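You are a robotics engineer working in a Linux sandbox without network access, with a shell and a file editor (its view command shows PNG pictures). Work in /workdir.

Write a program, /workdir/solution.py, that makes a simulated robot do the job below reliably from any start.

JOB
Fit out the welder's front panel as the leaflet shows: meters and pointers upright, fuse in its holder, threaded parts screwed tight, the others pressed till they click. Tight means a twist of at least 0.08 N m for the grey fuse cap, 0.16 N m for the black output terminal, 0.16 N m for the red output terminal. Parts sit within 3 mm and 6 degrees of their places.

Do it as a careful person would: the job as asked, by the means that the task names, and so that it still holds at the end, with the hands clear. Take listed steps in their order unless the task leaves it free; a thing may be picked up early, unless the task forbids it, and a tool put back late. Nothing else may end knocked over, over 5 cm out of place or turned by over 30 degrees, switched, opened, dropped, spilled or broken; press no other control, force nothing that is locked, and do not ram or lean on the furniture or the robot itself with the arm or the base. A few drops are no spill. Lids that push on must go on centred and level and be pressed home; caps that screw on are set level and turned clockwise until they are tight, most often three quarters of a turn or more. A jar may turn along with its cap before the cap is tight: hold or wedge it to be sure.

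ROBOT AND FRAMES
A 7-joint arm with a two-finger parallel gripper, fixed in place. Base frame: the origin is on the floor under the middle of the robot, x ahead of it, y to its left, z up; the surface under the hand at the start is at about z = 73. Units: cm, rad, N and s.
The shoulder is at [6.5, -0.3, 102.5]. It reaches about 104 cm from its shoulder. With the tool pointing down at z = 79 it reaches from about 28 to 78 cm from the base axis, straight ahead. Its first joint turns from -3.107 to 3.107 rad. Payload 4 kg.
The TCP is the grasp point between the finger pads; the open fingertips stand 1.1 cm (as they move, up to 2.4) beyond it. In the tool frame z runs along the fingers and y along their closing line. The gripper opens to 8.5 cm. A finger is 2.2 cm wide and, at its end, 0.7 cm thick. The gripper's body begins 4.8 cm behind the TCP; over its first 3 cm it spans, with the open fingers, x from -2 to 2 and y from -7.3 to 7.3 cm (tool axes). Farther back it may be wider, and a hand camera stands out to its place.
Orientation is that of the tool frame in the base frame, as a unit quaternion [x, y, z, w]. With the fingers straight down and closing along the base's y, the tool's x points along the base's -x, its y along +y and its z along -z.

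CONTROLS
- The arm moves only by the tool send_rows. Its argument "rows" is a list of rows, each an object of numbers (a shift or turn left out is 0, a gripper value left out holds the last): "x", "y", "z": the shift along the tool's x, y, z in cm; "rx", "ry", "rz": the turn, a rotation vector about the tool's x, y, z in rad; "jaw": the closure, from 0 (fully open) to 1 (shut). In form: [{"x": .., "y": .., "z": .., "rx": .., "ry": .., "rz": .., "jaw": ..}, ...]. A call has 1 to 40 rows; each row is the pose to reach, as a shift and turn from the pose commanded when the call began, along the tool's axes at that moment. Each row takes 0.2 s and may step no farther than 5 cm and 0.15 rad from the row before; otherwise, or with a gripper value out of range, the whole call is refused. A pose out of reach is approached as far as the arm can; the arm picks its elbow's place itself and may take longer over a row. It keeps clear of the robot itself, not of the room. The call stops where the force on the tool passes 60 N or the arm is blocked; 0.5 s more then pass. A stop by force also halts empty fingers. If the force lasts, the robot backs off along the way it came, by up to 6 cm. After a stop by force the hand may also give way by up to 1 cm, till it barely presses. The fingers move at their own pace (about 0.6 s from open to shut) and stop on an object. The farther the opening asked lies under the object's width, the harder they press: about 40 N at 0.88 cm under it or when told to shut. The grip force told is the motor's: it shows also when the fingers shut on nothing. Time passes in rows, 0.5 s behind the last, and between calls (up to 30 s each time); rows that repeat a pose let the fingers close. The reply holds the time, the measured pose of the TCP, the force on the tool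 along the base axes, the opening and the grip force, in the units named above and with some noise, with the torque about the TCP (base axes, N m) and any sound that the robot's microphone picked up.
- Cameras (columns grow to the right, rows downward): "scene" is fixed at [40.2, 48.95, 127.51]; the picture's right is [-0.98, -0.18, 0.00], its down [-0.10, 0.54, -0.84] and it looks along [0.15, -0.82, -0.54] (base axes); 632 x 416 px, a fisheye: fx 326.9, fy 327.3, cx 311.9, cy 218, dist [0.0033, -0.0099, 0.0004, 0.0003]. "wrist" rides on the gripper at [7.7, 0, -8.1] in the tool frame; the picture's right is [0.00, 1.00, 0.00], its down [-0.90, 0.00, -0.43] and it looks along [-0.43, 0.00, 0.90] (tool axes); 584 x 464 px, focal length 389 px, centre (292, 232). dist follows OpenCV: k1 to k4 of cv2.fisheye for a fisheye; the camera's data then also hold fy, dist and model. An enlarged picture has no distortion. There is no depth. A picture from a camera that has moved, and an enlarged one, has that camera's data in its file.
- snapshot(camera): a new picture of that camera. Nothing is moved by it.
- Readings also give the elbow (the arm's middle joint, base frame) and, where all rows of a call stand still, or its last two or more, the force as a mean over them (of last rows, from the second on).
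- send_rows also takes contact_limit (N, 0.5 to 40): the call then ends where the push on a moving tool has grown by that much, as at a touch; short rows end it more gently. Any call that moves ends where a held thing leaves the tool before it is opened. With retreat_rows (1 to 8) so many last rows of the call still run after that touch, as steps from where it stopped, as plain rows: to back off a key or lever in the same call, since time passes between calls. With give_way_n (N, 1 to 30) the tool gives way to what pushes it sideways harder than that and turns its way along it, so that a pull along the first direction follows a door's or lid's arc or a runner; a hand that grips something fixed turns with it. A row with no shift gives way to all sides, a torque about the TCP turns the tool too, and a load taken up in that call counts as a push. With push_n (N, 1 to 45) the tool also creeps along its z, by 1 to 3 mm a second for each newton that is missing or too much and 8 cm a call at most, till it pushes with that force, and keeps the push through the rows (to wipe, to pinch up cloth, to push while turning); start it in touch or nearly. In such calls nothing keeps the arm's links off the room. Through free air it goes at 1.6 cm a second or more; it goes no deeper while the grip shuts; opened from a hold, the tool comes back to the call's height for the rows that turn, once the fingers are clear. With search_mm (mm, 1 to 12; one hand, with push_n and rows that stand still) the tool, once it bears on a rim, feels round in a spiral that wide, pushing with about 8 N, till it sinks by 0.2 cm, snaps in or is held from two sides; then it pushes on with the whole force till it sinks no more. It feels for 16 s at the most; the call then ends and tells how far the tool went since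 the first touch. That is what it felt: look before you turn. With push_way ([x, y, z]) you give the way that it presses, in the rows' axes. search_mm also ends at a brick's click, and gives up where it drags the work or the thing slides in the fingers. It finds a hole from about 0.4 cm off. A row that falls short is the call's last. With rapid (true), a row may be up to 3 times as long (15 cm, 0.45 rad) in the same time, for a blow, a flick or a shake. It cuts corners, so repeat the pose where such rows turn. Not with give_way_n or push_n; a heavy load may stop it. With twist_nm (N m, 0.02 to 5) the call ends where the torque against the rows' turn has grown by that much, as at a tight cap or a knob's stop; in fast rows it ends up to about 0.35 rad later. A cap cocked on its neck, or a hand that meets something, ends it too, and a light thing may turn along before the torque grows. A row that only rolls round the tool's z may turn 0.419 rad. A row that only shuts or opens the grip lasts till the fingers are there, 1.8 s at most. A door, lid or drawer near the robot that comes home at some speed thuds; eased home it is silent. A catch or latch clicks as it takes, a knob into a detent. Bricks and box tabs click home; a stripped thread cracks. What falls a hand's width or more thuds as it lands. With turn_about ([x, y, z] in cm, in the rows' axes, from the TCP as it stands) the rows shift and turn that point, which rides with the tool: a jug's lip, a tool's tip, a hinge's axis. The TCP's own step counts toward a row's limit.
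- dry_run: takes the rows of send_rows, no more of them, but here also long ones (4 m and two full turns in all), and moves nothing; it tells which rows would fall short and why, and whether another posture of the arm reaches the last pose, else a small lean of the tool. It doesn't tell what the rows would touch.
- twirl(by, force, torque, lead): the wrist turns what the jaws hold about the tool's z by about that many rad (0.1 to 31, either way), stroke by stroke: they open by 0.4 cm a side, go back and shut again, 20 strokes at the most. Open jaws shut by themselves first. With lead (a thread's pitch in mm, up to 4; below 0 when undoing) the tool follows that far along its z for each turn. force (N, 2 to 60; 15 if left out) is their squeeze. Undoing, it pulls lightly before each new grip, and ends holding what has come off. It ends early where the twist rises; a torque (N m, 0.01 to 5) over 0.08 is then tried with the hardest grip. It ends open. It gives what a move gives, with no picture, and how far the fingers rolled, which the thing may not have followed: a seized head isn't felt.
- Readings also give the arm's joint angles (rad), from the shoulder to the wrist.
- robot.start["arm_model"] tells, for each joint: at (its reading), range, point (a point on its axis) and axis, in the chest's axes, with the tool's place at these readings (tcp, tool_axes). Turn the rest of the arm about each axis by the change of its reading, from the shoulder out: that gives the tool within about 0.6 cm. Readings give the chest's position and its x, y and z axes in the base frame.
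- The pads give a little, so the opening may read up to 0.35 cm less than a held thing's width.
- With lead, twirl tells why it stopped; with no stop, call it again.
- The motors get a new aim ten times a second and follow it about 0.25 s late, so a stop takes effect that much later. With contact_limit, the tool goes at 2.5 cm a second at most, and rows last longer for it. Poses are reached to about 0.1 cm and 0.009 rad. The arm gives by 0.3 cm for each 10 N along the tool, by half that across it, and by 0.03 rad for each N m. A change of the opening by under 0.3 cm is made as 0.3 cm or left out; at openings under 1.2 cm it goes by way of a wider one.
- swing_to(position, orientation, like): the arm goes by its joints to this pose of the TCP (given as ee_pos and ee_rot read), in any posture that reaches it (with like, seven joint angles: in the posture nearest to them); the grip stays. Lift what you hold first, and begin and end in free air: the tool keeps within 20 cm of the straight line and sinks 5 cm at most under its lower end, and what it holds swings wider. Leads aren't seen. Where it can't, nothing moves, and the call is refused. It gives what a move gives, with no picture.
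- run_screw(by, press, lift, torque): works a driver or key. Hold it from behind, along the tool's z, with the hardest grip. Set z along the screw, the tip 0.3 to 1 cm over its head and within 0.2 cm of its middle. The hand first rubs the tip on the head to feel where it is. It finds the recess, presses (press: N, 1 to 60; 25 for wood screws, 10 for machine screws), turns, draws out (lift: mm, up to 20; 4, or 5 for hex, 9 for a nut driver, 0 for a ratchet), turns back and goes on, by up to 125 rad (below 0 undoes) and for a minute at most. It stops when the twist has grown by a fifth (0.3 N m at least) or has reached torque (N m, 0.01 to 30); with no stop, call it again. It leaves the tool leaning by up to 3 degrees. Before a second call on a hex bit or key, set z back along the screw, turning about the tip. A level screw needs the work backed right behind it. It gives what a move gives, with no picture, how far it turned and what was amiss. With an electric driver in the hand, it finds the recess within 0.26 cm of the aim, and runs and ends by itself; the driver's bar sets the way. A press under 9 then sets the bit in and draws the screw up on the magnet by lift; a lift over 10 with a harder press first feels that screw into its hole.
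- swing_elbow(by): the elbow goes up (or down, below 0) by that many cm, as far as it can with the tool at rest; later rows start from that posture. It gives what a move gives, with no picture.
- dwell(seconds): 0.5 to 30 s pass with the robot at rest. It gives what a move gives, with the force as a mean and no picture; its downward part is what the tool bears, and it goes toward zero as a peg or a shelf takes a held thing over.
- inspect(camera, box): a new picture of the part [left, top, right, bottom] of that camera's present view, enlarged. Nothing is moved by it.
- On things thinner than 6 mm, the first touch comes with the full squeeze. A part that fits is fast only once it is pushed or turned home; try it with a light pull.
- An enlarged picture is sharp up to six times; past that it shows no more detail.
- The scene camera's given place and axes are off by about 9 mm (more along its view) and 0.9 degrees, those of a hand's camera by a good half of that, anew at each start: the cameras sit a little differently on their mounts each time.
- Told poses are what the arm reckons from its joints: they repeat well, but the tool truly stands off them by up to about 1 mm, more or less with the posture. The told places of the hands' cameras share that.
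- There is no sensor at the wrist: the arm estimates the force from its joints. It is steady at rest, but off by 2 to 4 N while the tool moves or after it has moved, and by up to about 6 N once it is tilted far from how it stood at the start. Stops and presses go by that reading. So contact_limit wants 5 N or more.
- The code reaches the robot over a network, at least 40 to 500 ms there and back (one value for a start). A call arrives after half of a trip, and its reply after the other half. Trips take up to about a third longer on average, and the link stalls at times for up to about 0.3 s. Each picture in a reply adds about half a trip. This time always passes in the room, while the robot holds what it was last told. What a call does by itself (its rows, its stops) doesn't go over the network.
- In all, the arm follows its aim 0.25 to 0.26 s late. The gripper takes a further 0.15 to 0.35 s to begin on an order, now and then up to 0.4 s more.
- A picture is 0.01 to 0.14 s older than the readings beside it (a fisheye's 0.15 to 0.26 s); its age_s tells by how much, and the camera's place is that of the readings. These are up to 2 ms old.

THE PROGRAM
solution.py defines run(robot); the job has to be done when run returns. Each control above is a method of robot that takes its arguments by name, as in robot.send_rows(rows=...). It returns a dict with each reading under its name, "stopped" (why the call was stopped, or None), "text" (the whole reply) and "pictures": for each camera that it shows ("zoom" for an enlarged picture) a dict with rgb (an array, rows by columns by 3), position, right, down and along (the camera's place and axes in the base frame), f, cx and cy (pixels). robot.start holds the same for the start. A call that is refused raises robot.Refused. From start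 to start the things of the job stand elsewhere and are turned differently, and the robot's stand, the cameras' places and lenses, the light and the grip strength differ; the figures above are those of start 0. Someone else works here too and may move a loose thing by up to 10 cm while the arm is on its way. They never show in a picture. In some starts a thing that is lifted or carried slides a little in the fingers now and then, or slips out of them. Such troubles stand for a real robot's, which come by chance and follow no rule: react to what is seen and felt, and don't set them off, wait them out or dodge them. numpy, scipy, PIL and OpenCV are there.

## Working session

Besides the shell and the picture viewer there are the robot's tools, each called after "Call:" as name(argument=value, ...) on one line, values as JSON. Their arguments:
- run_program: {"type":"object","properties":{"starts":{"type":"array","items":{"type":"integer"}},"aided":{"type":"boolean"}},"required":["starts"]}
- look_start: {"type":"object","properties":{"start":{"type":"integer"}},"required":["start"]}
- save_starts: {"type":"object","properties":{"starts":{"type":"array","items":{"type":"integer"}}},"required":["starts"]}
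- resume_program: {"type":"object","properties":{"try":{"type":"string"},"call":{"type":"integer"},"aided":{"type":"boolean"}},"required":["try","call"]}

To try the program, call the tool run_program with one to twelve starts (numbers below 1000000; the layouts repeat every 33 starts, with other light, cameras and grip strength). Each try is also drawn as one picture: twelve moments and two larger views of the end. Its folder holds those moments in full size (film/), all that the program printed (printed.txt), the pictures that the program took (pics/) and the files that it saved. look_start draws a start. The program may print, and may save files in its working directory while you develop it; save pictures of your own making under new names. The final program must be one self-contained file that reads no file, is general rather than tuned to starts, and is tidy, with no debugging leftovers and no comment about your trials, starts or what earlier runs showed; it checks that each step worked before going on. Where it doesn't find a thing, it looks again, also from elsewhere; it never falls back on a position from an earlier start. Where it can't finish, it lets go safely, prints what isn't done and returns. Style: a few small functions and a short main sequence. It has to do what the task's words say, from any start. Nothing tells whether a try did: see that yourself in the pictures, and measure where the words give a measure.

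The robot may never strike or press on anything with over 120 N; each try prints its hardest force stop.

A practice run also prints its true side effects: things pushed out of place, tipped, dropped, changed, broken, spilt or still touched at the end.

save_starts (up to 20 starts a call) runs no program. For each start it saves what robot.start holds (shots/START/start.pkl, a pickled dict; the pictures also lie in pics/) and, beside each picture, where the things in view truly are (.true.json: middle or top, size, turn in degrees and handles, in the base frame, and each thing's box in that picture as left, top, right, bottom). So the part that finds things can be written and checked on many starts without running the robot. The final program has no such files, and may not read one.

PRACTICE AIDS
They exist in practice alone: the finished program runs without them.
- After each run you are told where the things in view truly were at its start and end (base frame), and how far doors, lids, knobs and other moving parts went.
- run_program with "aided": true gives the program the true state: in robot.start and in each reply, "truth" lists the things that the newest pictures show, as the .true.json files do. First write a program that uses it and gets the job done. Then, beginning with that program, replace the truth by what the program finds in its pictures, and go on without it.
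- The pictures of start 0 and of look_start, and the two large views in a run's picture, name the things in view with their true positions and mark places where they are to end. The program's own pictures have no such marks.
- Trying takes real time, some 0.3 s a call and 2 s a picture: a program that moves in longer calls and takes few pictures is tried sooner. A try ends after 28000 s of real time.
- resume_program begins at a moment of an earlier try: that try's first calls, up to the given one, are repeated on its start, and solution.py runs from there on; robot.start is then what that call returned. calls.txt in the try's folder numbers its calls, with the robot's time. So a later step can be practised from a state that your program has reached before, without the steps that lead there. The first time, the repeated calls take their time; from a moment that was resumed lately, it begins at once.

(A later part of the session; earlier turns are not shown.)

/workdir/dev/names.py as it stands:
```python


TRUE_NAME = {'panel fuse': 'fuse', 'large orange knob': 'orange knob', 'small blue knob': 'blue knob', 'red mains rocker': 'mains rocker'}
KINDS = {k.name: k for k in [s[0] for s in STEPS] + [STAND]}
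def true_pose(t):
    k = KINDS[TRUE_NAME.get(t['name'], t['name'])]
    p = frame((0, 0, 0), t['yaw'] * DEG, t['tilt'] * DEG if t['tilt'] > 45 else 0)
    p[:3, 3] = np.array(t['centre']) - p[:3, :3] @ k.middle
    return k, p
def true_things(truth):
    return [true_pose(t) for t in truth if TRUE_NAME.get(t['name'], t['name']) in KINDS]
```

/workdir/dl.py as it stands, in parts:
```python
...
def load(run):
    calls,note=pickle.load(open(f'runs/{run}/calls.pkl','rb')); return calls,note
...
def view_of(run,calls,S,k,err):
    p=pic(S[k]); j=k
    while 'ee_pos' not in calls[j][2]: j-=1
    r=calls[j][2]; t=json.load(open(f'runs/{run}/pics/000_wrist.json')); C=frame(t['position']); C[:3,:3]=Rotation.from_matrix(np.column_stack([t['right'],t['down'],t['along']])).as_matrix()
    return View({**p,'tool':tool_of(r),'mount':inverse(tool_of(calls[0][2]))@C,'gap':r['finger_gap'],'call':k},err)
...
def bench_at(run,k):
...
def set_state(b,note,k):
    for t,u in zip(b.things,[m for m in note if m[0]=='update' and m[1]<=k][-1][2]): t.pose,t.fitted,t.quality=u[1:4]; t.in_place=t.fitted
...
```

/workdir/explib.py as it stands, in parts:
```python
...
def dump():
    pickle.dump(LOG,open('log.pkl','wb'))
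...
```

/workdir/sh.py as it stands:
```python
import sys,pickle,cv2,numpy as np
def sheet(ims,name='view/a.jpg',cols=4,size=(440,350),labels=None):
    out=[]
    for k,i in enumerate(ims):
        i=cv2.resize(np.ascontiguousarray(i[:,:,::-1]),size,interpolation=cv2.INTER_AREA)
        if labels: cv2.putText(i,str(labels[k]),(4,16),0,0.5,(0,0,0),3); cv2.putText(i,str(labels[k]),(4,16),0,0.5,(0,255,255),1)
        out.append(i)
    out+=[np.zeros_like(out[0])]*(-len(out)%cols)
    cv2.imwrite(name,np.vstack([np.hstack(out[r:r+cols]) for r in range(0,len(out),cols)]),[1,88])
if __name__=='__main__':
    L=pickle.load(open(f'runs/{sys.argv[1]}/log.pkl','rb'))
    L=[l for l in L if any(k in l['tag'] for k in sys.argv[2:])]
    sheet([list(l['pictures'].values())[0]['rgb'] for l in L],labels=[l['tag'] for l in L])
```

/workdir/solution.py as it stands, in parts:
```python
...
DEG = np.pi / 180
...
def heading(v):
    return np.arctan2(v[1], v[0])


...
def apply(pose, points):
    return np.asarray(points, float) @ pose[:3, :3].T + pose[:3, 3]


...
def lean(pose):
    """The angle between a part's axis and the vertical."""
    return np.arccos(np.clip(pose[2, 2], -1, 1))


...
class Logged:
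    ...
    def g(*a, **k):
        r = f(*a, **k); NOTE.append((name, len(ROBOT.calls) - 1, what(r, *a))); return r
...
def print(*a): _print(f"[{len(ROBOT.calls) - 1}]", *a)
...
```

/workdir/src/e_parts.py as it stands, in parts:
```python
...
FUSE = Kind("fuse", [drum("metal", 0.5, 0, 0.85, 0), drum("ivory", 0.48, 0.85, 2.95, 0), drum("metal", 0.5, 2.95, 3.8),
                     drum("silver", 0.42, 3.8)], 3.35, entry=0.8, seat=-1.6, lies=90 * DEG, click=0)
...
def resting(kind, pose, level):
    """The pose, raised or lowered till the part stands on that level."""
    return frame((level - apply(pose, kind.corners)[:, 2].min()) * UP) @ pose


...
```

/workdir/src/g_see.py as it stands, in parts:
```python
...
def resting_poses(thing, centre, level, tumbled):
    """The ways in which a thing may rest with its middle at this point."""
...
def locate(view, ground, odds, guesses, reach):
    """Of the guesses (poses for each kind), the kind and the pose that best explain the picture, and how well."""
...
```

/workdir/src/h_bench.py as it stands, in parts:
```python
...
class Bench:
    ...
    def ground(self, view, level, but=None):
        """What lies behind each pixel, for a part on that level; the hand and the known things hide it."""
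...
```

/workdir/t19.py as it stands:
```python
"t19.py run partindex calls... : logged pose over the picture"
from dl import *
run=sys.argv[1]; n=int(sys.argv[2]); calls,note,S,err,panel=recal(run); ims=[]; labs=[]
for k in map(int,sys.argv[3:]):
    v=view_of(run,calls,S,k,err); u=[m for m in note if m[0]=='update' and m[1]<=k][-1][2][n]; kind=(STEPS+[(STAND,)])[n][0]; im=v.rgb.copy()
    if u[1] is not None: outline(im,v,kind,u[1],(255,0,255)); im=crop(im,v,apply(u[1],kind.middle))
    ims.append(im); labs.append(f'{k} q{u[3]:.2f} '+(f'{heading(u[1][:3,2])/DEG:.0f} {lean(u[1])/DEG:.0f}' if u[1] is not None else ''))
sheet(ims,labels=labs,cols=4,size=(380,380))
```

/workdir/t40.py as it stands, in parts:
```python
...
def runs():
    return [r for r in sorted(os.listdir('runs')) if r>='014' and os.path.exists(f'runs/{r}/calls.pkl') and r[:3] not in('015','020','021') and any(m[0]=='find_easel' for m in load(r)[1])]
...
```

Call:
run_program(starts=[20,1,13,14,15,16,23,24,26,27,28,31], aided=true)

```text
start 20: the program ran to its end; ended at 1008 s after 370 calls; force stops 0; side effects: none; picture: runs/025_start20/film.png
truly, at the start (base frame, cm): panel fuse middle [66.3, 12.5, 74.9], turned 13.0 degrees; square ammeter middle [58.5, 24.9, 74.5], turned 146.0 degrees; round voltmeter middle [61.0, -30.6, 74.5], turned 129.0 degrees; green pilot light middle [53.1, -23.5, 74.1], turned 70.0 degrees; yellow pilot light middle [63.8, 17.4, 74.1], turned -180.0 degrees; red pilot light middle [42.0, 29.0, 74.1], turned 148.0 degrees; large orange knob middle [59.1, -16.1, 74.0], turned -164.0 degrees; small blue knob middle [34.4, -23.9, 74.0], turned -76.0 degrees; small blue knob middle [51.2, -18.7, 74.0], turned -64.0 degrees; red mains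 rocker middle [43.9, 38.6, 74.5], turned -143.0 degrees; remote receptacle middle [70.1, 21.3, 74.3], turned -17.0 degrees; grey fuse cap middle [34.5, -16.0, 74.3], turned -174.0 degrees; black output terminal middle [31.2, 5.8, 74.6], turned 178.0 degrees; red output terminal middle [42.5, -18.0, 74.6], turned 40.0 degrees; fuse stand middle [37.0, 22.5, 73.8], turned -90.0 degrees; panel leaflet middle [78.6, -6.6, 86.3], turned -89.0 degrees
truly, at the end (base frame, cm): square ammeter middle [59.7, 7.1, 76.8], turned -89.0 degrees; round voltmeter middle [59.7, -2.1, 76.7], turned -90.0 degrees; green pilot light middle [54.9, 7.1, 77.2], turned -154.0 degrees; yellow pilot light middle [54.9, 2.5, 77.2], turned -140.0 degrees; red pilot light middle [54.9, -2.1, 77.3], turned 173.0 degrees; large orange knob middle [49.3, 2.5, 78.2], turned -90.0 degrees; small blue knob middle [49.3, -4.3, 78.2], turned -91.0 degrees; small blue knob middle [49.3, 9.3, 78.2], turned -91.0 degrees; red mains rocker middle [44.3, 8.9, 76.9], turned -90.0 degrees; remote receptacle middle [44.3, -3.9, 76.9], turned -33.0 degrees; grey fuse cap middle [44.1, 2.5, 78.3], turned -172.0 degrees; black output terminal middle [39.4, 7.5, 77.0], turned 151.0 degrees; red output terminal middle [39.4, -2.5, 77.0], turned 58.0 degrees; panel leaflet middle [78.6, -6.6, 86.3], turned -89.0 degrees; fuse stand middle [37.0, 22.5, 73.8], turned -90.0 degrees
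[136] round voltmeter: the hand did not get through
[370] real 862 cpu 123

start 1: the program ran to its end; ended at 1001 s after 391 calls; force stops 0; side effects: none; picture: runs/025_start1/film.png
truly, at the start (base frame, cm): panel fuse middle [64.6, 23.1, 74.9], turned -175.0 degrees; square ammeter middle [61.6, 32.6, 74.5], turned -7.0 degrees; round voltmeter middle [57.9, -21.3, 74.5], turned 111.0 degrees; green pilot light middle [68.7, -21.6, 74.1], turned -83.0 degrees; yellow pilot light middle [36.6, 15.2, 74.1], turned 62.0 degrees; red pilot light middle [48.8, 22.3, 74.1], turned -12.0 degrees; large orange knob middle [60.1, -28.4, 74.0], turned -7.0 degrees; small blue knob middle [45.1, -29.1, 74.0], turned 144.0 degrees; small blue knob middle [37.1, -26.3, 74.0], turned 46.0 degrees; red mains rocker middle [73.3, 19.6, 74.5], turned 158.0 degrees; remote receptacle middle [58.9, 15.6, 74.3], turned 139.0 degrees; grey fuse cap middle [40.0, -14.0, 74.3], turned 166.0 degrees; black output terminal middle [70.2, 37.0, 74.6], turned -111.0 degrees; red output terminal middle [46.9, -17.2, 74.6], turned 81.0 degrees; fuse stand middle [42.0, 22.5, 73.8], turned -90.0 degrees
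truly, at the end (base frame, cm): square ammeter middle [64.7, 7.1, 76.7], turned -90.0 degrees; round voltmeter middle [64.7, -2.1, 76.7], turned -90.0 degrees; green pilot light middle [59.9, 7.1, 77.2], turned -161.0 degrees; yellow pilot light middle [59.9, 2.5, 77.2], turned -120.0 degrees; red pilot light middle [59.9, -2.1, 77.3], turned 174.0 degrees; large orange knob middle [54.3, 2.5, 78.2], turned -90.0 degrees; small blue knob middle [54.3, -4.3, 78.2], turned -90.0 degrees; small blue knob middle [54.3, 9.3, 78.2], turned -90.0 degrees; red mains rocker middle [49.3, 8.9, 76.9], turned -90.0 degrees; remote receptacle middle [49.3, -3.9, 76.9], turned 54.0 degrees; grey fuse cap middle [49.1, 2.5, 78.3], turned 167.0 degrees; black output terminal middle [44.4, 7.5, 77.0], turned 150.0 degrees; red output terminal middle [44.4, -2.5, 77.0], turned 67.0 degrees; fuse stand middle [42.0, 22.5, 73.8], turned -90.0 degrees; panel leaflet middle [88.1, -6.9, 86.3], turned -103.0 degrees
[79] black output terminal: it slipped out of the fingers
[391] real 832 cpu 105

start 13: the program ran to its end; ended at 1102 s after 419 calls; force stops 0; side effects: none; picture: runs/025_start13/film.png
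truly, at the start (base frame, cm): panel fuse middle [43.5, 15.7, 74.9], turned -127.0 degrees; square ammeter middle [81.7, 33.8, 74.5], turned 3.0 degrees; round voltmeter middle [60.0, -16.5, 74.5], turned -93.0 degrees; yellow pilot light middle [70.8, 16.3, 74.1], turned 130.0 degrees; red pilot light middle [86.5, 23.9, 74.1], turned -152.0 degrees; large orange knob middle [70.6, -26.5, 74.0], turned 2.0 degrees; small blue knob middle [40.0, 5.7, 74.0], turned -173.0 degrees; red mains rocker middle [55.1, 37.0, 74.5], turned 138.0 degrees; remote receptacle middle [56.1, 30.1, 74.3], turned -112.0 degrees; grey fuse cap middle [58.8, -23.9, 74.3], turned -169.0 degrees; black output terminal middle [72.6, 28.8, 74.6], turned 35.0 degrees; red output terminal middle [42.9, -16.8, 74.6], turned -147.0 degrees; fuse stand middle [47.0, 22.5, 73.8], turned -90.0 degrees
truly, at the end (base frame, cm): square ammeter middle [69.7, 7.1, 76.7], turned -90.0 degrees; round voltmeter middle [69.7, -2.1, 76.7], turned -90.0 degrees; green pilot light middle [64.9, 7.1, 77.2], turned -170.0 degrees; yellow pilot light middle [64.9, 2.5, 77.2], turned 170.0 degrees; red pilot light middle [64.9, -2.1, 77.2], turned 147.0 degrees; large orange knob middle [59.3, 2.5, 78.2], turned -89.0 degrees; small blue knob middle [59.3, 9.3, 78.2], turned -90.0 degrees; small blue knob middle [59.3, -4.3, 78.2], turned -91.0 degrees; red mains rocker middle [54.3, 8.9, 76.9], turned -90.0 degrees; remote receptacle middle [54.3, -3.9, 76.9], turned -111.0 degrees; grey fuse cap middle [54.1, 2.5, 78.3], turned -167.0 degrees; black output terminal middle [49.4, 7.5, 77.0], turned 102.0 degrees; red output terminal middle [49.4, -2.5, 77.0], turned -146.0 degrees; panel leaflet middle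 [91.5, -2.3, 86.3], turned -77.0 degrees; fuse stand middle [47.0, 22.5, 73.8], turned -90.0 degrees
truly, parts that move: meter welder power switch turns from 0 (shut) to 60 (open) degrees: -0 at the start, -0 to -0 on the way, -0 at the end; three-phase welder power switch turns from 0 (shut) to 60 (open) degrees: -0 at the start, -0 to -0 on the way, -0 at the end
[77] black output terminal: it does not show between the fingers
[279] red pilot light: it slipped out of the fingers
[346] mains rocker: it slipped out of the fingers
[419] real 933 cpu 139

start 14: the program ran to its end; ended at 982 s after 372 calls; force stops 0; side effects: none; picture: runs/025_start14/film.png
truly, at the start (base frame, cm): panel fuse middle [37.8, 34.2, 74.9], turned -117.0 degrees; square ammeter middle [53.7, 39.7, 74.5], turned -156.0 degrees; round voltmeter middle [61.8, -10.7, 74.5], turned -54.0 degrees; green pilot light middle [46.9, -10.4, 74.1], turned 3.0 degrees; yellow pilot light middle [77.1, 33.4, 74.1], turned 143.0 degrees; red pilot light middle [60.0, 48.4, 74.1], turned -134.0 degrees; large orange knob middle [35.3, -6.1, 74.0], turned 156.0 degrees; small blue knob middle [36.6, 8.8, 74.0], turned -87.0 degrees; small blue knob middle [51.7, -9.2, 74.0], turned -87.0 degrees; red mains rocker middle [66.2, 56.1, 74.5], turned -149.0 degrees; remote receptacle middle [66.8, 44.9, 74.3], turned 56.0 degrees; grey fuse cap middle [54.3, -0.6, 74.3], turned -1.0 degrees; black output terminal middle [48.2, 32.3, 74.6], turned -164.0 degrees; red output terminal middle [42.3, -1.0, 74.6], turned -154.0 degrees; fuse stand middle [42.0, 37.5, 73.8], turned -90.0 degrees; panel leaflet middle [83.6, 8.1, 86.3], turned -93.0 degrees
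truly, at the end (base frame, cm): square ammeter middle [64.7, 22.1, 76.7], turned -90.0 degrees; round voltmeter middle [64.7, 12.9, 76.7], turned -90.0 degrees; green pilot light middle [59.9, 22.1, 77.2], turned -160.0 degrees; yellow pilot light middle [59.9, 17.5, 77.2], turned 176.0 degrees; red pilot light middle [59.9, 12.9, 77.2], turned -170.0 degrees; large orange knob middle [54.3, 17.5, 78.2], turned -90.0 degrees; small blue knob middle [54.3, 10.7, 78.2], turned -90.0 degrees; small blue knob middle [54.3, 24.3, 78.2], turned -90.0 degrees; red mains rocker middle [49.3, 23.9, 76.9], turned -90.0 degrees; remote receptacle middle [49.3, 11.1, 76.9], turned 52.0 degrees; grey fuse cap middle [49.1, 17.5, 78.3], turned 1.0 degrees; black output terminal middle [44.4, 22.5, 77.0], turned -164.0 degrees; red output terminal middle [44.4, 12.5, 77.0], turned -147.0 degrees; panel leaflet middle [83.6, 8.1, 86.3], turned -93.0 degrees; fuse stand middle [42.0, 37.5, 73.8], turned -90.0 degrees
[372] real 814 cpu 108

start 15: the program ran to its end; ended at 926 s after 386 calls; force stops 0; side effects: none; picture: runs/025_start15/film.png
truly, at the start (base frame, cm): panel fuse middle [45.9, -4.8, 74.9], turned -62.0 degrees; square ammeter middle [74.4, 36.8, 74.5], turned -79.0 degrees; round voltmeter middle [71.6, -17.3, 74.5], turned -91.0 degrees; green pilot light middle [54.6, -14.1, 74.1], turned -171.0 degrees; yellow pilot light middle [76.1, 22.9, 74.1], turned -49.0 degrees; red pilot light middle [58.0, 23.0, 74.1], turned 120.0 degrees; large orange knob middle [59.4, -24.7, 74.0], turned 5.0 degrees; small blue knob middle [61.7, -16.7, 74.0], turned -169.0 degrees; small blue knob middle [67.2, -24.2, 74.0], turned -73.0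 degrees; red mains rocker middle [68.2, 28.0, 74.5], turned -6.0 degrees; remote receptacle middle [51.7, 37.3, 74.3], turned -10.0 degrees; grey fuse cap middle [47.0, -11.8, 74.3], turned -62.0 degrees; black output terminal middle [87.7, 25.9, 74.6], turned 110.0 degrees; red output terminal middle [48.9, -17.9, 74.6], turned 175.0 degrees; fuse stand middle [52.0, 22.5, 73.8], turned -90.0 degrees
truly, at the end (base frame, cm): square ammeter middle [74.7, 7.1, 76.7], turned -90.0 degrees; round voltmeter middle [74.7, -2.1, 76.7], turned -89.0 degrees; green pilot light middle [69.9, 7.1, 77.2], turned -156.0 degrees; yellow pilot light middle [69.9, 2.5, 77.2], turned -106.0 degrees; red pilot light middle [69.9, -2.1, 77.2], turned 178.0 degrees; large orange knob middle [64.3, 2.5, 78.2], turned -90.0 degrees; small blue knob middle [64.3, 9.3, 78.2], turned -90.0 degrees; small blue knob middle [64.3, -4.3, 78.2], turned -90.0 degrees; red mains rocker middle [59.3, 8.9, 76.9], turned -90.0 degrees; remote receptacle middle [59.3, -3.9, 76.9], turned -10.0 degrees; grey fuse cap middle [59.1, 2.5, 78.3], turned -59.0 degrees; black output terminal middle [54.4, 7.5, 77.0], turned -174.0 degrees; red output terminal middle [54.4, -2.5, 77.0], turned 176.0 degrees; panel leaflet middle [94.1, -1.8, 86.3], turned -81.0 degrees; fuse stand middle [52.0, 22.5, 73.8], turned -90.0 degrees
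[386] real 824 cpu 107

start 16: the program ran to its end; ended at 1269 s after 524 calls; force stops 0; side effects: none; picture: runs/025_start16/film.png
truly, at the start (base frame, cm): panel fuse middle [75.8, 37.6, 74.9], turned -123.0 degrees; square ammeter middle [61.4, 53.9, 74.5], turned -62.0 degrees; round voltmeter middle [43.6, -6.6, 74.5], turned 98.0 degrees; green pilot light middle [52.5, 0.4, 74.1], turned 135.0 degrees; yellow pilot light middle [57.0, 31.1, 74.1], turned 14.0 degrees; red pilot light middle [80.2, 42.5, 74.1], turned 178.0 degrees; large orange knob middle [65.7, -2.7, 74.0], turned 24.0 degrees; small blue knob middle [63.3, -10.4, 74.0], turned 0.0 degrees; small blue knob middle [58.1, -9.5, 74.0], turned -129.0 degrees; red mains rocker middle [48.3, 47.2, 74.5], turned -127.0 degrees; remote receptacle middle [54.9, 45.2, 74.3], turned -158.0 degrees; grey fuse cap middle [37.4, 12.3, 74.3], turned 9.0 degrees; black output terminal middle [44.2, 30.8, 74.6], turned -169.0 degrees; red output terminal middle [36.5, -10.4, 74.6], turned -2.0 degrees; fuse stand middle [42.0, 37.5, 73.8], turned -90.0 degrees
truly, at the end (base frame, cm): square ammeter middle [64.7, 22.1, 76.7], turned -90.0 degrees; round voltmeter middle [64.7, 12.9, 76.7], turned -90.0 degrees; green pilot light middle [59.9, 22.1, 77.2], turned -158.0 degrees; yellow pilot light middle [59.9, 17.5, 77.2], turned -92.0 degrees; red pilot light middle [59.9, 12.9, 77.2], turned -137.0 degrees; large orange knob middle [54.3, 17.5, 78.2], turned -90.0 degrees; small blue knob middle [54.3, 10.7, 78.2], turned -89.0 degrees; small blue knob middle [54.3, 24.3, 78.2], turned -91.0 degrees; red mains rocker middle [49.3, 23.9, 76.9], turned -90.0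 degrees; remote receptacle middle [49.3, 11.1, 76.9], turned -158.0 degrees; grey fuse cap middle [49.1, 17.5, 78.3], turned 12.0 degrees; black output terminal middle [44.4, 22.5, 77.0], turned -168.0 degrees; red output terminal middle [44.4, 12.5, 77.0], turned -30.0 degrees; fuse stand middle [42.0, 37.5, 73.8], turned -90.0 degrees; panel leaflet middle [87.9, 7.9, 86.3], turned -97.0 degrees
[144] square ammeter: it slipped out of the fingers
[212] green pilot light: it does not stay in view
[229] green pilot light: it does not stay in view
[246] green pilot light: it does not stay in view
[263] green pilot light: it does not stay in view
[280] green pilot light: it does not stay in view
[335] yellow pilot light: it slipped out of the fingers
[399] red pilot light: it slipped out of the fingers
[524] real 1120 cpu 213

start 23: the program ran to its end; ended at 960 s after 388 calls; force stops 0; side effects: none; picture: runs/025_start23/film.png
truly, at the start (base frame, cm): panel fuse middle [52.9, -13.6, 74.9], turned -150.0 degrees; square ammeter middle [68.4, -24.8, 74.5], turned -128.0 degrees; round voltmeter middle [45.6, -50.6, 74.5], turned 48.0 degrees; green pilot light middle [33.0, -35.3, 74.1], turned 133.0 degrees; yellow pilot light middle [82.3, -20.6, 74.1], turned 155.0 degrees; red pilot light middle [73.6, -20.0, 74.1], turned 76.0 degrees; large orange knob middle [36.7, -56.0, 74.0], turned 147.0 degrees; small blue knob middle [27.1, -34.2, 74.0], turned -121.0 degrees; red mains rocker middle [64.0, -18.6, 74.5], turned -77.0 degrees; remote receptacle middle [59.0, 0.0, 74.3], turned 1.0 degrees; black output terminal middle [43.1, -8.8, 74.6], turned 0.0 degrees; red output terminal middle [31.4, -45.1, 74.6], turned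 -125.0 degrees; fuse stand middle [52.7, -6.7, 73.8], turned -135.0 degrees
truly, at the end (base frame, cm): square ammeter middle [57.8, -33.6, 76.7], turned -135.0 degrees; round voltmeter middle [51.3, -40.2, 76.7], turned -135.0 degrees; green pilot light middle [54.5, -30.3, 77.2], turned 117.0 degrees; yellow pilot light middle [51.2, -33.5, 77.2], turned 164.0 degrees; red pilot light middle [47.9, -36.8, 77.2], turned 111.0 degrees; large orange knob middle [47.2, -29.5, 78.2], turned -134.0 degrees; small blue knob middle [52.0, -24.7, 78.2], turned -135.0 degrees; small blue knob middle [42.4, -34.4, 78.2], turned -135.0 degrees; red mains rocker middle [48.2, -21.5, 76.9], turned -135.0 degrees; remote receptacle middle [39.2, -30.5, 76.9], turned 2.0 degrees; grey fuse cap middle [43.6, -25.9, 78.3], turned -80.0 degrees; black output terminal middle [43.8, -19.0, 77.0], turned -28.0 degrees; red output terminal middle [36.7, -26.1, 77.0], turned -139.0 degrees; panel leaflet middle [64.4, -55.4, 86.3], turned -135.0 degrees
[299] mains rocker: it slipped out of the fingers
[388] real 844 cpu 113

start 24: the program ran to its end; ended at 995 s after 398 calls; force stops 0; side effects: none; picture: runs/025_start24/film.png
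truly, at the start (base frame, cm): panel fuse middle [17.4, 53.9, 74.9], turned -107.0 degrees; square ammeter middle [26.3, 62.3, 74.5], turned 84.0 degrees; round voltmeter middle [55.7, 36.4, 74.5], turned -3.0 degrees; green pilot light middle [51.7, 43.1, 74.1], turned 1.0 degrees; yellow pilot light middle [26.6, 76.2, 74.1], turned 122.0 degrees; red pilot light middle [16.9, 62.9, 74.1], turned 31.0 degrees; large orange knob middle [43.6, 14.2, 74.0], turned -86.0 degrees; small blue knob middle [61.9, 32.8, 74.0], turned 177.0 degrees; small blue knob middle [35.8, 21.3, 74.0], turned -58.0 degrees; red mains rocker middle [4.9, 66.1, 74.5], turned -118.0 degrees; remote receptacle middle [14.9, 76.6, 74.3], turned -82.0 degrees; grey fuse cap middle [26.1, 24.1, 74.3], turned 103.0 degrees; black output terminal middle [35.4, 69.9, 74.6], turned 30.0 degrees; red output terminal middle [48.8, 27.7, 74.6], turned 100.0 degrees; fuse stand middle [10.2, 49.1, 73.8], turned -45.0 degrees
truly, at the end (base frame, cm): square ammeter middle [37.2, 54.3, 76.7], turned -45.0 degrees; round voltmeter middle [43.7, 47.8, 76.7], turned -45.0 degrees; green pilot light middle [33.8, 50.9, 77.2], turned -123.0 degrees; yellow pilot light middle [37.0, 47.7, 77.2], turned -167.0 degrees; red pilot light middle [40.3, 44.4, 77.2], turned -155.0 degrees; large orange knob middle [33.1, 43.7, 78.2], turned -45.0 degrees; small blue knob middle [37.9, 38.9, 78.2], turned -45.0 degrees; small blue knob middle [28.3, 48.5, 78.2], turned -45.0 degrees; red mains rocker middle [25.0, 44.7, 76.9], turned -44.0 degrees; remote receptacle middle [34.1, 35.7, 76.9], turned -90.0 degrees; grey fuse cap middle [29.4, 40.0, 78.3], turned 103.0 degrees; black output terminal middle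 [22.5, 40.2, 77.0], turned 91.0 degrees; red output terminal middle [29.6, 33.2, 77.0], turned 101.0 degrees; panel leaflet middle [62.1, 57.5, 86.3], turned -42.0 degrees; fuse stand middle [10.2, 49.1, 73.8], turned -45.0 degrees
[398] real 909 cpu 132

start 26: the program ran to its end; ended at 875 s after 330 calls; force stops 0; side effects: none; picture: runs/025_start26/film.png
truly, at the start (base frame, cm): panel fuse middle [36.0, 10.7, 74.9], turned 8.0 degrees; square ammeter middle [64.3, 34.9, 74.5], turned -29.0 degrees; round voltmeter middle [64.9, -4.1, 74.5], turned -95.0 degrees; green pilot light middle [49.6, -18.4, 74.1], turned -123.0 degrees; yellow pilot light middle [65.5, 42.3, 74.1], turned 163.0 degrees; red pilot light middle [75.9, 30.2, 74.1], turned 148.0 degrees; large orange knob middle [38.7, -0.2, 74.0], turned 70.0 degrees; small blue knob middle [51.8, -8.2, 74.0], turned -25.0 degrees; small blue knob middle [51.3, -2.5, 74.0], turned -83.0 degrees; red mains rocker middle [53.8, 38.9, 74.5], turned -19.0 degrees; remote receptacle middle [51.2, 32.1, 74.3], turned -117.0 degrees; grey fuse cap middle [58.7, -14.9, 74.3], turned 145.0 degrees; black output terminal middle [44.4, 43.6, 74.6], turned 163.0 degrees; red output terminal middle [42.1, -6.5, 74.6], turned -93.0 degrees; fuse stand middle [42.0, 32.5, 73.8], turned -90.0 degrees
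truly, at the end (base frame, cm): square ammeter middle [64.7, 17.1, 76.8], turned -89.0 degrees; round voltmeter middle [64.7, 7.9, 76.7], turned -89.0 degrees; green pilot light middle [59.9, 17.1, 77.2], turned -178.0 degrees; yellow pilot light middle [59.9, 12.5, 77.2], turned -124.0 degrees; red pilot light middle [59.9, 7.9, 77.2], turned 170.0 degrees; large orange knob middle [54.3, 12.5, 78.2], turned -90.0 degrees; small blue knob middle [54.3, 19.3, 78.2], turned -90.0 degrees; small blue knob middle [54.3, 5.7, 78.2], turned -90.0 degrees; red mains rocker middle [49.3, 18.9, 76.9], turned -90.0 degrees; remote receptacle middle [49.3, 6.1, 76.9], turned -117.0 degrees; grey fuse cap middle [49.1, 12.5, 78.3], turned 146.0 degrees; black output terminal middle [44.4, 17.5, 77.0], turned 134.0 degrees; red output terminal middle [44.4, 7.5, 77.0], turned -45.0 degrees; panel leaflet middle [85.9, 4.9, 86.3], turned -83.0 degrees; fuse stand middle [42.0, 32.5, 73.8], turned -90.0 degrees
[330] real 781 cpu 105

start 27: the program ran to its end; ended at 1014 s after 396 calls; force stops 0; side effects: none; picture: runs/025_start27/film.png
truly, at the start (base frame, cm): panel fuse middle [62.5, 29.1, 74.9], turned 110.0 degrees; square ammeter middle [59.8, 35.5, 74.5], turned -130.0 degrees; round voltmeter middle [67.0, -2.3, 74.5], turned 93.0 degrees; green pilot light middle [53.9, -4.2, 74.1], turned 66.0 degrees; yellow pilot light middle [47.9, 31.4, 74.1], turned -32.0 degrees; red pilot light middle [63.1, 44.3, 74.1], turned 72.0 degrees; large orange knob middle [40.3, -4.3, 74.0], turned -63.0 degrees; small blue knob middle [37.0, -16.1, 74.0], turned 26.0 degrees; small blue knob middle [67.9, -9.6, 74.0], turned 116.0 degrees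; red mains rocker middle [85.2, 34.8, 74.5], turned 58.0 degrees; remote receptacle middle [44.6, 39.9, 74.3], turned 170.0 degrees; grey fuse cap middle [47.4, -13.8, 74.3], turned 44.0 degrees; black output terminal middle [70.1, 32.7, 74.6], turned -104.0 degrees; red output terminal middle [58.0, -10.5, 74.6], turned -12.0 degrees; fuse stand middle [42.0, 32.5, 73.8], turned -90.0 degrees
truly, at the end (base frame, cm): square ammeter middle [64.7, 17.1, 76.7], turned -90.0 degrees; round voltmeter middle [64.7, 7.9, 76.8], turned -89.0 degrees; green pilot light middle [59.9, 17.1, 77.2], turned 161.0 degrees; yellow pilot light middle [59.9, 12.5, 77.2], turned -145.0 degrees; red pilot light middle [59.9, 7.9, 77.2], turned 147.0 degrees; large orange knob middle [54.3, 12.5, 78.2], turned -90.0 degrees; small blue knob middle [54.3, 5.7, 78.2], turned -91.0 degrees; small blue knob middle [54.3, 19.3, 78.2], turned -91.0 degrees; red mains rocker middle [49.3, 18.9, 76.9], turned -90.0 degrees; remote receptacle middle [49.3, 6.1, 76.9], turned 170.0 degrees; grey fuse cap middle [49.1, 12.5, 78.3], turned 45.0 degrees; black output terminal middle [44.4, 17.5, 77.0], turned -118.0 degrees; red output terminal middle [44.4, 7.5, 77.0], turned -27.0 degrees; panel leaflet middle [82.8, 2.9, 86.3], turned -90.0 degrees; fuse stand middle [42.0, 32.5, 73.8], turned -90.0 degrees
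[211] yellow pilot light: it does not show between the fingers
[396] real 887 cpu 127

start 28: the program ran to its end; ended at 978 s after 384 calls; force stops 0; side effects: none; picture: runs/025_start28/film.png
truly, at the start (base frame, cm): panel fuse middle [32.4, 28.9, 74.9], turned -27.0 degrees; square ammeter middle [36.7, 53.8, 74.5], turned -58.0 degrees; round voltmeter middle [64.5, 14.9, 74.5], turned -67.0 degrees; green pilot light middle [76.2, 15.7, 74.1], turned -58.0 degrees; yellow pilot light middle [25.4, 51.3, 74.1], turned -3.0 degrees; red pilot light middle [38.7, 67.6, 74.1], turned 85.0 degrees; large orange knob middle [54.7, 7.8, 74.0], turned 56.0 degrees; small blue knob middle [67.0, 5.2, 74.0], turned 81.0 degrees; small blue knob middle [75.5, 6.0, 74.0], turned -150.0 degrees; red mains rocker middle [46.3, 66.3, 74.5], turned 44.0 degrees; remote receptacle middle [39.6, 41.8, 74.3], turned 153.0 degrees; grey fuse cap middle [46.5, 13.0, 74.3], turned -136.0 degrees; black output terminal middle [52.1, 55.9, 74.6], turned 42.0 degrees; red output terminal middle [36.4, 21.8, 74.6], turned -120.0 degrees; fuse stand middle [31.5, 35.0, 73.8], turned -45.0 degrees
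truly, at the end (base frame, cm): square ammeter middle [58.4, 40.2, 76.7], turned -45.0 degrees; round voltmeter middle [64.9, 33.7, 76.7], turned -45.0 degrees; green pilot light middle [55.0, 36.8, 77.2], turned -108.0 degrees; yellow pilot light middle [58.3, 33.5, 77.2], turned -84.0 degrees; red pilot light middle [61.5, 30.3, 77.2], turned -139.0 degrees; large orange knob middle [54.3, 29.6, 78.2], turned -45.0 degrees; small blue knob middle [49.5, 34.4, 78.2], turned -45.0 degrees; small blue knob middle [59.1, 24.8, 78.2], turned -45.0 degrees; red mains rocker middle [46.2, 30.6, 77.0], turned -43.0 degrees; remote receptacle middle [55.3, 21.5, 76.9], turned 154.0 degrees; grey fuse cap middle [50.6, 25.9, 78.3], turned -131.0 degrees; black output terminal middle [43.8, 26.1, 77.0], turned 73.0 degrees; red output terminal middle [50.8, 19.0, 77.0], turned -134.0 degrees; panel leaflet middle [82.6, 41.7, 86.3], turned -45.0 degrees; fuse stand middle [31.5, 35.0, 73.8], turned -45.0 degrees
[384] real 879 cpu 123

start 31: the program ran to its end; ended at 1037 s after 395 calls; force stops 0; side effects: none; picture: runs/025_start31/film.png
truly, at the start (base frame, cm): panel fuse middle [35.9, 23.8, 74.9], turned 162.0 degrees; square ammeter middle [60.7, 26.5, 74.5], turned 75.0 degrees; round voltmeter middle [41.4, -18.4, 74.5], turned -107.0 degrees; green pilot light middle [50.5, -14.3, 74.1], turned -130.0 degrees; yellow pilot light middle [50.2, 30.1, 74.1], turned -136.0 degrees; red pilot light middle [69.1, 34.2, 74.1], turned -166.0 degrees; large orange knob middle [35.7, 0.2, 74.0], turned 101.0 degrees; small blue knob middle [37.1, -27.5, 74.0], turned -119.0 degrees; small blue knob middle [42.9, -11.7, 74.0], turned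 30.0 degrees; red mains rocker middle [74.2, 22.0, 74.5], turned -153.0 degrees; remote receptacle middle [37.3, 14.2, 74.3], turned 46.0 degrees; grey fuse cap middle [34.2, -15.3, 74.3], turned 92.0 degrees; black output terminal middle [49.8, 21.9, 74.6], turned -177.0 degrees; red output terminal middle [58.5, -19.7, 74.6], turned 61.0 degrees; fuse stand middle [42.0, 22.5, 73.8], turned -90.0 degrees
truly, at the end (base frame, cm): square ammeter middle [64.7, 7.1, 76.7], turned -90.0 degrees; round voltmeter middle [64.7, -2.1, 76.7], turned -89.0 degrees; green pilot light middle [59.9, 7.1, 77.2], turned 173.0 degrees; yellow pilot light middle [59.9, 2.5, 77.2], turned -115.0 degrees; red pilot light middle [59.9, -2.1, 77.2], turned 178.0 degrees; large orange knob middle [54.3, 2.5, 78.2], turned -89.0 degrees; small blue knob middle [54.3, 9.3, 78.2], turned -90.0 degrees; small blue knob middle [54.3, -4.3, 78.2], turned -90.0 degrees; red mains rocker middle [49.3, 8.9, 76.9], turned -90.0 degrees; remote receptacle middle [49.3, -3.9, 76.9], turned -63.0 degrees; grey fuse cap middle [49.1, 2.5, 78.3], turned 71.0 degrees; black output terminal middle [44.4, 7.5, 77.0], turned 155.0 degrees; red output terminal middle [44.4, -2.5, 77.0], turned 45.0 degrees; fuse stand middle [42.0, 22.5, 73.8], turned -90.0 degrees; panel leaflet middle [89.3, -4.5, 86.3], turned -92.0 degrees
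[56] grey fuse cap: it does not show between the fingers
[289] remote receptacle: it slipped out of the fingers
[395] real 878 cpu 120
```

```bash
cd /workdir && export OMP_NUM_THREADS=1 && cp solution.py sol_025.py; python tr.py 025_start20 130 140 | cut -c1-190; python - <<'EOF'
from dl import *
calls,note=load('025_start16')
for m in note:
    if 196<m[1]<232:
        if m[0]=='update':
            u=m[2][6]; tr=[(t['centre'],t['yaw'],t['tilt']) for t in calls[m[1]][2].get('truth',[]) if 'green' in t['name']]
            print(m[1],'upd',None if u[1] is None else (apply(u[1],[0,0,1.4]).round(1),round(heading(u[1][:3,2])/DEG),round(lean(u[1])/DEG)),round(u[3],2),tr)
        if m[0]=='choose_grip': g=m[2][2]; print(m[1],'   grip',g['pose'][:3].round(1),(g['pose'][3:]/DEG).round(),g['end_tilt'])
EOF
```

```text
130 set_gap t493 [59.71 7.06 81.52] y90 t1 g4.81 Fz0  T[59.7 7.0 78.9] -90 1 
131 press t512 [59.67 7.14 79.49] y91 t0 g4.81 Fz9 went: [-0.05 0.04 -0.01] T[59.7 7.1 76.8] -89 0 
132 is_fast t514 [59.69 7.15 79.49] y91 t0 g4.81 Fz1  T[59.7 7.1 76.8] -89 0 
133 set_gap t515 [59.63 6.95 79.4] y92 t0 g5.59 Fz-1  T[59.7 7.1 76.8] -89 0 
134 let_go t516 [59.48 6.7 87.16] y93 t0 g5.59 Fz0  T[59.7 7.1 76.8] -89 0 
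   grip [ 60.98 -30.51  77.11] [-21.   0.] 5.2 None
136 aim_at t521 [61.54 -30.54 84.85] y-21 t-0 g8.51 Fz-0  T[61.0 -30.6 74.5] 129 0 
137 straighten t523 [61.56 -30.55 99.93] y-21 t0 g8.47 Fz0  T[61.0 -30.6 74.5] 129 0 
138 straighten t524 [48.03 -23.05 108.03] y-21 t0 g8.51 Fz-0  T[61.0 -30.6 74.5] 129 0 
139 straighten t526 [48.09 -23.13 108.04] y-29 t0 g8.51 Fz0  T[61.0 -30.6 74.5] 129 0 
   grip [ 60.98 -30.51  77.11] [-37.   0.] 5.2 None
140 aim_at t528 [60.98 -30.49 85.0] y-36 t-0 g8.51 Fz1  T[61.0 -30.6 74.5] 129 0 
197    grip [54.4 -1.7 75.8] [ 27. -36.] 1.0470688958724363
199 upd (array([54.8, -1.8, 74.1]), -146, 96) 0.53 [([53.1, -2.7, 74.1], -16.0, 96)]
199    grip [54.2 -2.3 75.6] [34.  0.] 0.0
202 upd (array([53.1, -2.6, 74.1]), 28, 96) 0.58 [([53.1, -2.7, 74.1], -16.0, 96)]
202    grip [54.5 -1.9 75.8] [ 28. -36.] 1.0471975511965979
204 upd (array([54.8, -1.8, 74.1]), -146, 96) 0.55 [([53.1, -2.7, 74.1], -16.0, 96)]
204    grip [54.1 -2.2 75.6] [34.  0.] 0.0
206 upd (array([53.1, -2.6, 74.1]), 28, 96) 0.58 [([53.1, -2.7, 74.1], -16.0, 96)]
206    grip [54.5 -1.9 75.8] [ 28. -36.] 1.0471975511965979
208 upd (array([54.7, -1.9, 74.1]), -146, 96) 0.55 [([53.1, -2.7, 74.1], -16.0, 96)]
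208    grip [54.1 -2.4 75.6] [34.  0.] 0.0
210 upd (array([53.1, -2.5, 74.1]), 28, 96) 0.56 [([53.1, -2.7, 74.1], -16.0, 96)]
210    grip [54.5 -1.7 75.8] [ 28. -36.] 1.0471975511965979
212 upd (array([54.7, -1.8, 74.1]), -146, 96) 0.53 [([53.1, -2.7, 74.1], -16.0, 96)]
215    grip [54.1 -2.2 75.6] [34.  0.] 0.0
217 upd (array([53.1, -2.6, 74.1]), 28, 96) 0.58 [([53.1, -2.7, 74.1], -16.0, 96)]
217    grip [54.5 -1.9 75.8] [ 28. -36.] 1.0471975511965979
219 upd (array([54.7, -1.9, 74.1]), -146, 96) 0.55 [([53.1, -2.7, 74.1], -16.0, 96)]
219    grip [54.1 -2.3 75.6] [34.  0.] 0.0
221 upd (array([53.1, -2.6, 74.1]), 28, 96) 0.58 [([53.1, -2.7, 74.1], -16.0, 96)]
221    grip [54.5 -1.9 75.8] [ 28. -36.] 1.0471975511965979
223 upd (array([54.7, -1.9, 74.1]), -146, 96) 0.55 [([53.1, -2.7, 74.1], -16.0, 96)]
223    grip [54.1 -2.3 75.6] [34.  0.] 0.0
225 upd (array([53.1, -2.6, 74.1]), 28, 96) 0.57 [([53.1, -2.7, 74.1], -16.0, 96)]
225    grip [54.5 -1.9 75.8] [ 28. -36.] 1.0471975511965979
227 upd (array([54.7, -1.8, 74.1]), -148, 96) 0.54 [([53.1, -2.7, 74.1], -16.0, 96)]
227    grip [54.1 -2.2 75.6] [32.  0.] 0.0
229 upd (array([53.1, -2.7, 74.1]), 28, 96) 0.58 [([53.1, -2.7, 74.1], -16.0, 96)]
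```

```bash
cd /workdir && export OMP_NUM_THREADS=1 && python t19.py 025_start16 6 199 202 204 206; cp view/a.jpg view/b.jpg; python - <<'EOF'
from dl import *
run='025_start16'; b,calls,note,S,err=bench_at(run,197); ims=[]
for k in (199,202):
    v=view_of(run,calls,S,k,err); g=b.ground(v,73,b.parts[6]); im=v.rgb.copy(); im[cv2.morphologyEx(g,cv2.MORPH_GRADIENT,np.ones((2,2)))>0]=(255,0,255); ims.append(im)
sheet(ims,cols=2,size=(760,604)); cv2.imwrite('view/a.jpg',np.vstack([cv2.imread('view/a.jpg'),cv2.imread('view/b.jpg')]))
calls,note=load('025_start20'); c=calls[136]; print(len(c[1]['rows']),c[2]['text'][:700])
EOF
```

```text
16 time_s: 521.1
ee_pos: [61.54, -30.54, 84.85]
ee_rot: [0.983, -0.181, -0.001, -0.001]
wrist_force: [1.0, 1.6, -0.3]
moment: [-0.12, 0.11, 0.02]
finger_gap: 8.51
gripper_force: 0.1
joint angles: [-0.461, 0.944, 0.108, 0.997, -0.094, 1.208, 0.194]
elbow: [36.3, -15.59, 127.08]
joints allow a turn about the tool's z of: [3.665, -3.316]
chest position: [-0.01, 0.01, 102.49]
chest axes: [[1.0, 0.0, 0.0], [0.0, 1.0, 0.0], [0.0, 0.0, 1.0]]
```

View /workdir/view/a.jpg

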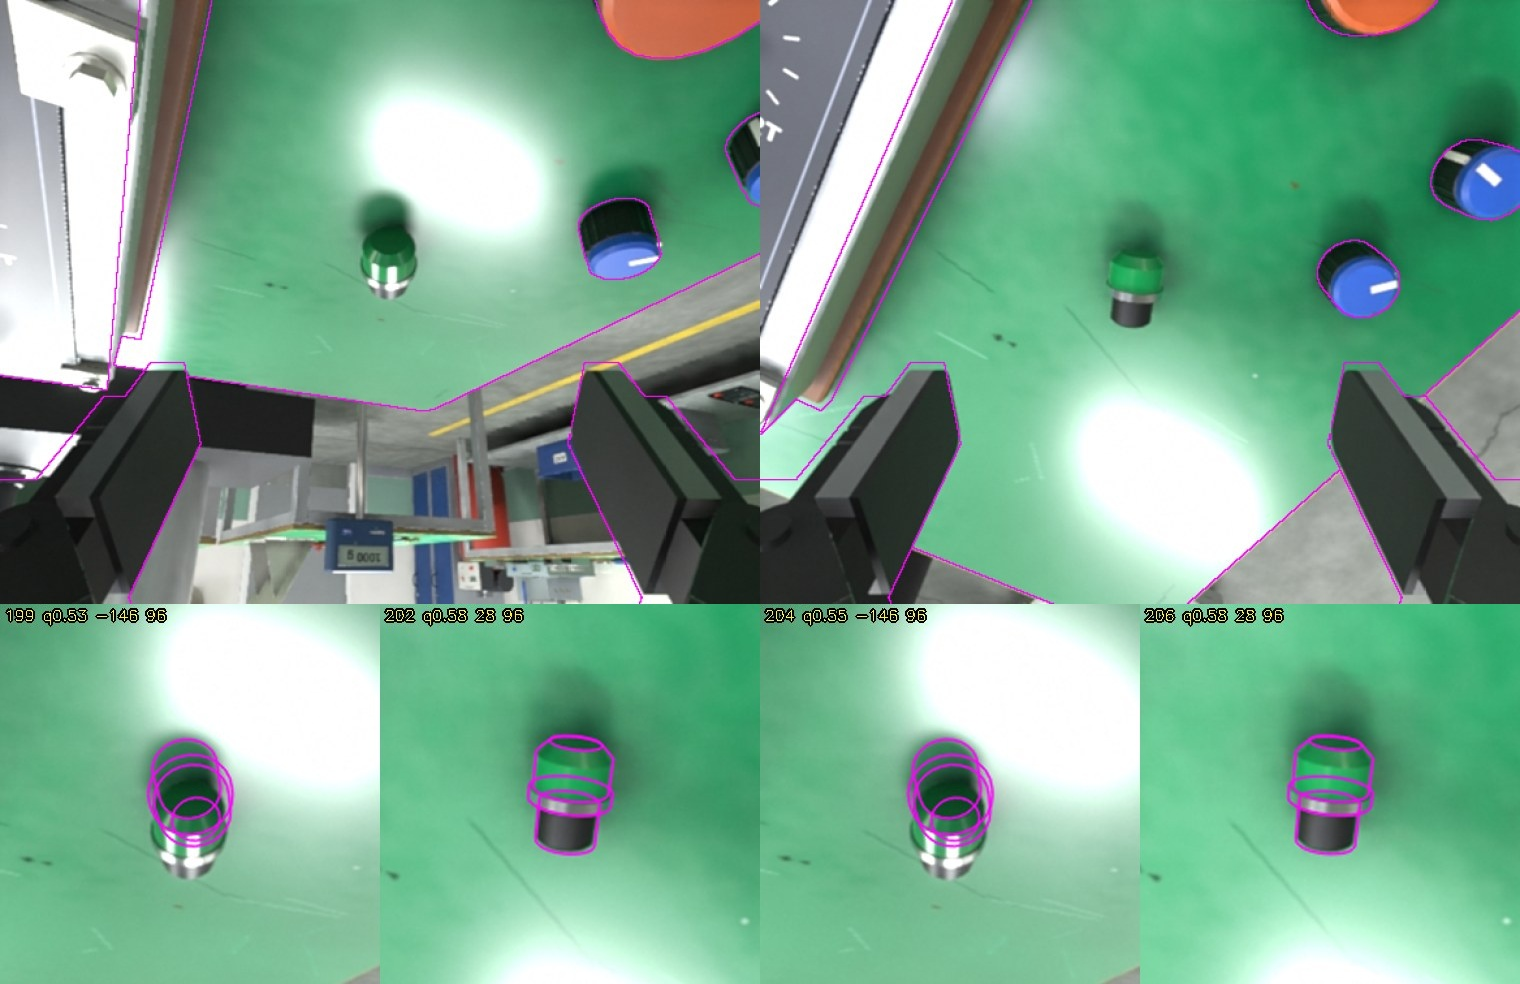

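```bash
cd /workdir && export OMP_NUM_THREADS=1 && cat > t48.py <<'EOF'
"hover looks: present pose vs rivals"
from t40 import *
out=[]
for run in [r for r in runs() if r[:3] in('019','022','024','025')][int(sys.argv[1])::2]:
    b,calls,note,S,err=bench_at(run,40); seen={}
    for k in S:
        tag=calls[k][3]
        if not tag.endswith('look<aim_at<take'): continue
        cg=[m for m in note if m[0]=='choose_grip' and m[1]<=k-1][-1][2]
        if not cg[2]: continue
        kd=KINDS[cg[0]]; prior=cg[2]['taken']; c=apply(prior,kd.middle); key=(cg[0],tuple(c.round(0))); seen[key]=seen.get(key,0)+1
        tr=[t for t in calls[k][2].get('truth',[]) if TRUE_NAME.get(t['name'],t['name'])==kd.name and np.linalg.norm(t['centre']-c)<3]
        if not tr or seen[key]>2 or c[2]>76: continue
        set_state(b,note,k-1); t=[t for t in b.things if t.kind is kd and not t.fitted]
        if not t: continue
        t=t[0]; t.pose=prior; v=view_of(run,calls,S,k,err); g=b.ground(v,73,t)
        ok=lambda p:np.linalg.norm(apply(p,kd.middle)-tr[0]['centre'])<.55 and min(abs(lean(p)/DEG-tr[0]['tilt']),abs(180-lean(p)/DEG-tr[0]['tilt']) if kd is FUSE else 99)<25
        _,p1,q1=locate(v,g,b.odds,{kd:[resting(kd,prior,73)]},.4)
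        if q1>.6 and ok(p1): out.append((run,k,kd.name,t.quality,q1,True,0,True,False)); continue
        _,p2,q2=locate(v,g,b.odds,{kd:list(resting_poses(t,c,73,True))},1.)
        d=abs(p1[:3,2]@p2[:3,2]) if kd is FUSE else p1[:3,2]@p2[:3,2]
        out.append((run,k,kd.name,t.quality,q1,ok(p1),q2,ok(p2),d<.9 or np.linalg.norm(apply(p1,kd.middle)-apply(p2,kd.middle))>.5))
pickle.dump(out,open(f'res{sys.argv[1]}.pkl','wb'))
EOF
python t48.py 0 & python t48.py 1; wait; python - <<'EOF'
import pickle,numpy as np
R=pickle.load(open('res0.pkl','rb'))+pickle.load(open('res1.pkl','rb')); print(len(R))
for x in sorted((x for x in R if x[8] and (x[6]>x[4]-.02 or not x[5])),key=lambda x:(x[5],x[7],x[6]-x[4])): print(x[0][:3],x[0][9:],x[1],x[2][:9],f'was {x[3]:.2f} present {x[4]:.2f}',int(x[5]),f'rival {x[6]:.2f}',int(x[7]))
print(np.sort([x[4] for x in R if x[5]])[:12].round(2))
EOF
```

```text
492
019 30 176 green pil was 0.45 present 0.36 0 rival 0.36 1
025 20 118 square am was 0.66 present 0.52 0 rival 0.68 1
025 16 202 green pil was 0.53 present 0.21 0 rival 0.57 1
025 16 206 green pil was 0.55 present 0.20 0 rival 0.57 1
025 16 212 green pil was 0.56 present 0.32 1 rival 0.36 0
025 16 208 green pil was 0.58 present 0.30 1 rival 0.35 0
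025 16 204 green pil was 0.58 present 0.31 1 rival 0.37 0
025 16 199 green pil was 0.56 present 0.31 1 rival 0.38 0
[0.3  0.31 0.31 0.31 0.31 0.32 0.32 0.33 0.35 0.36 0.36 0.36]
```

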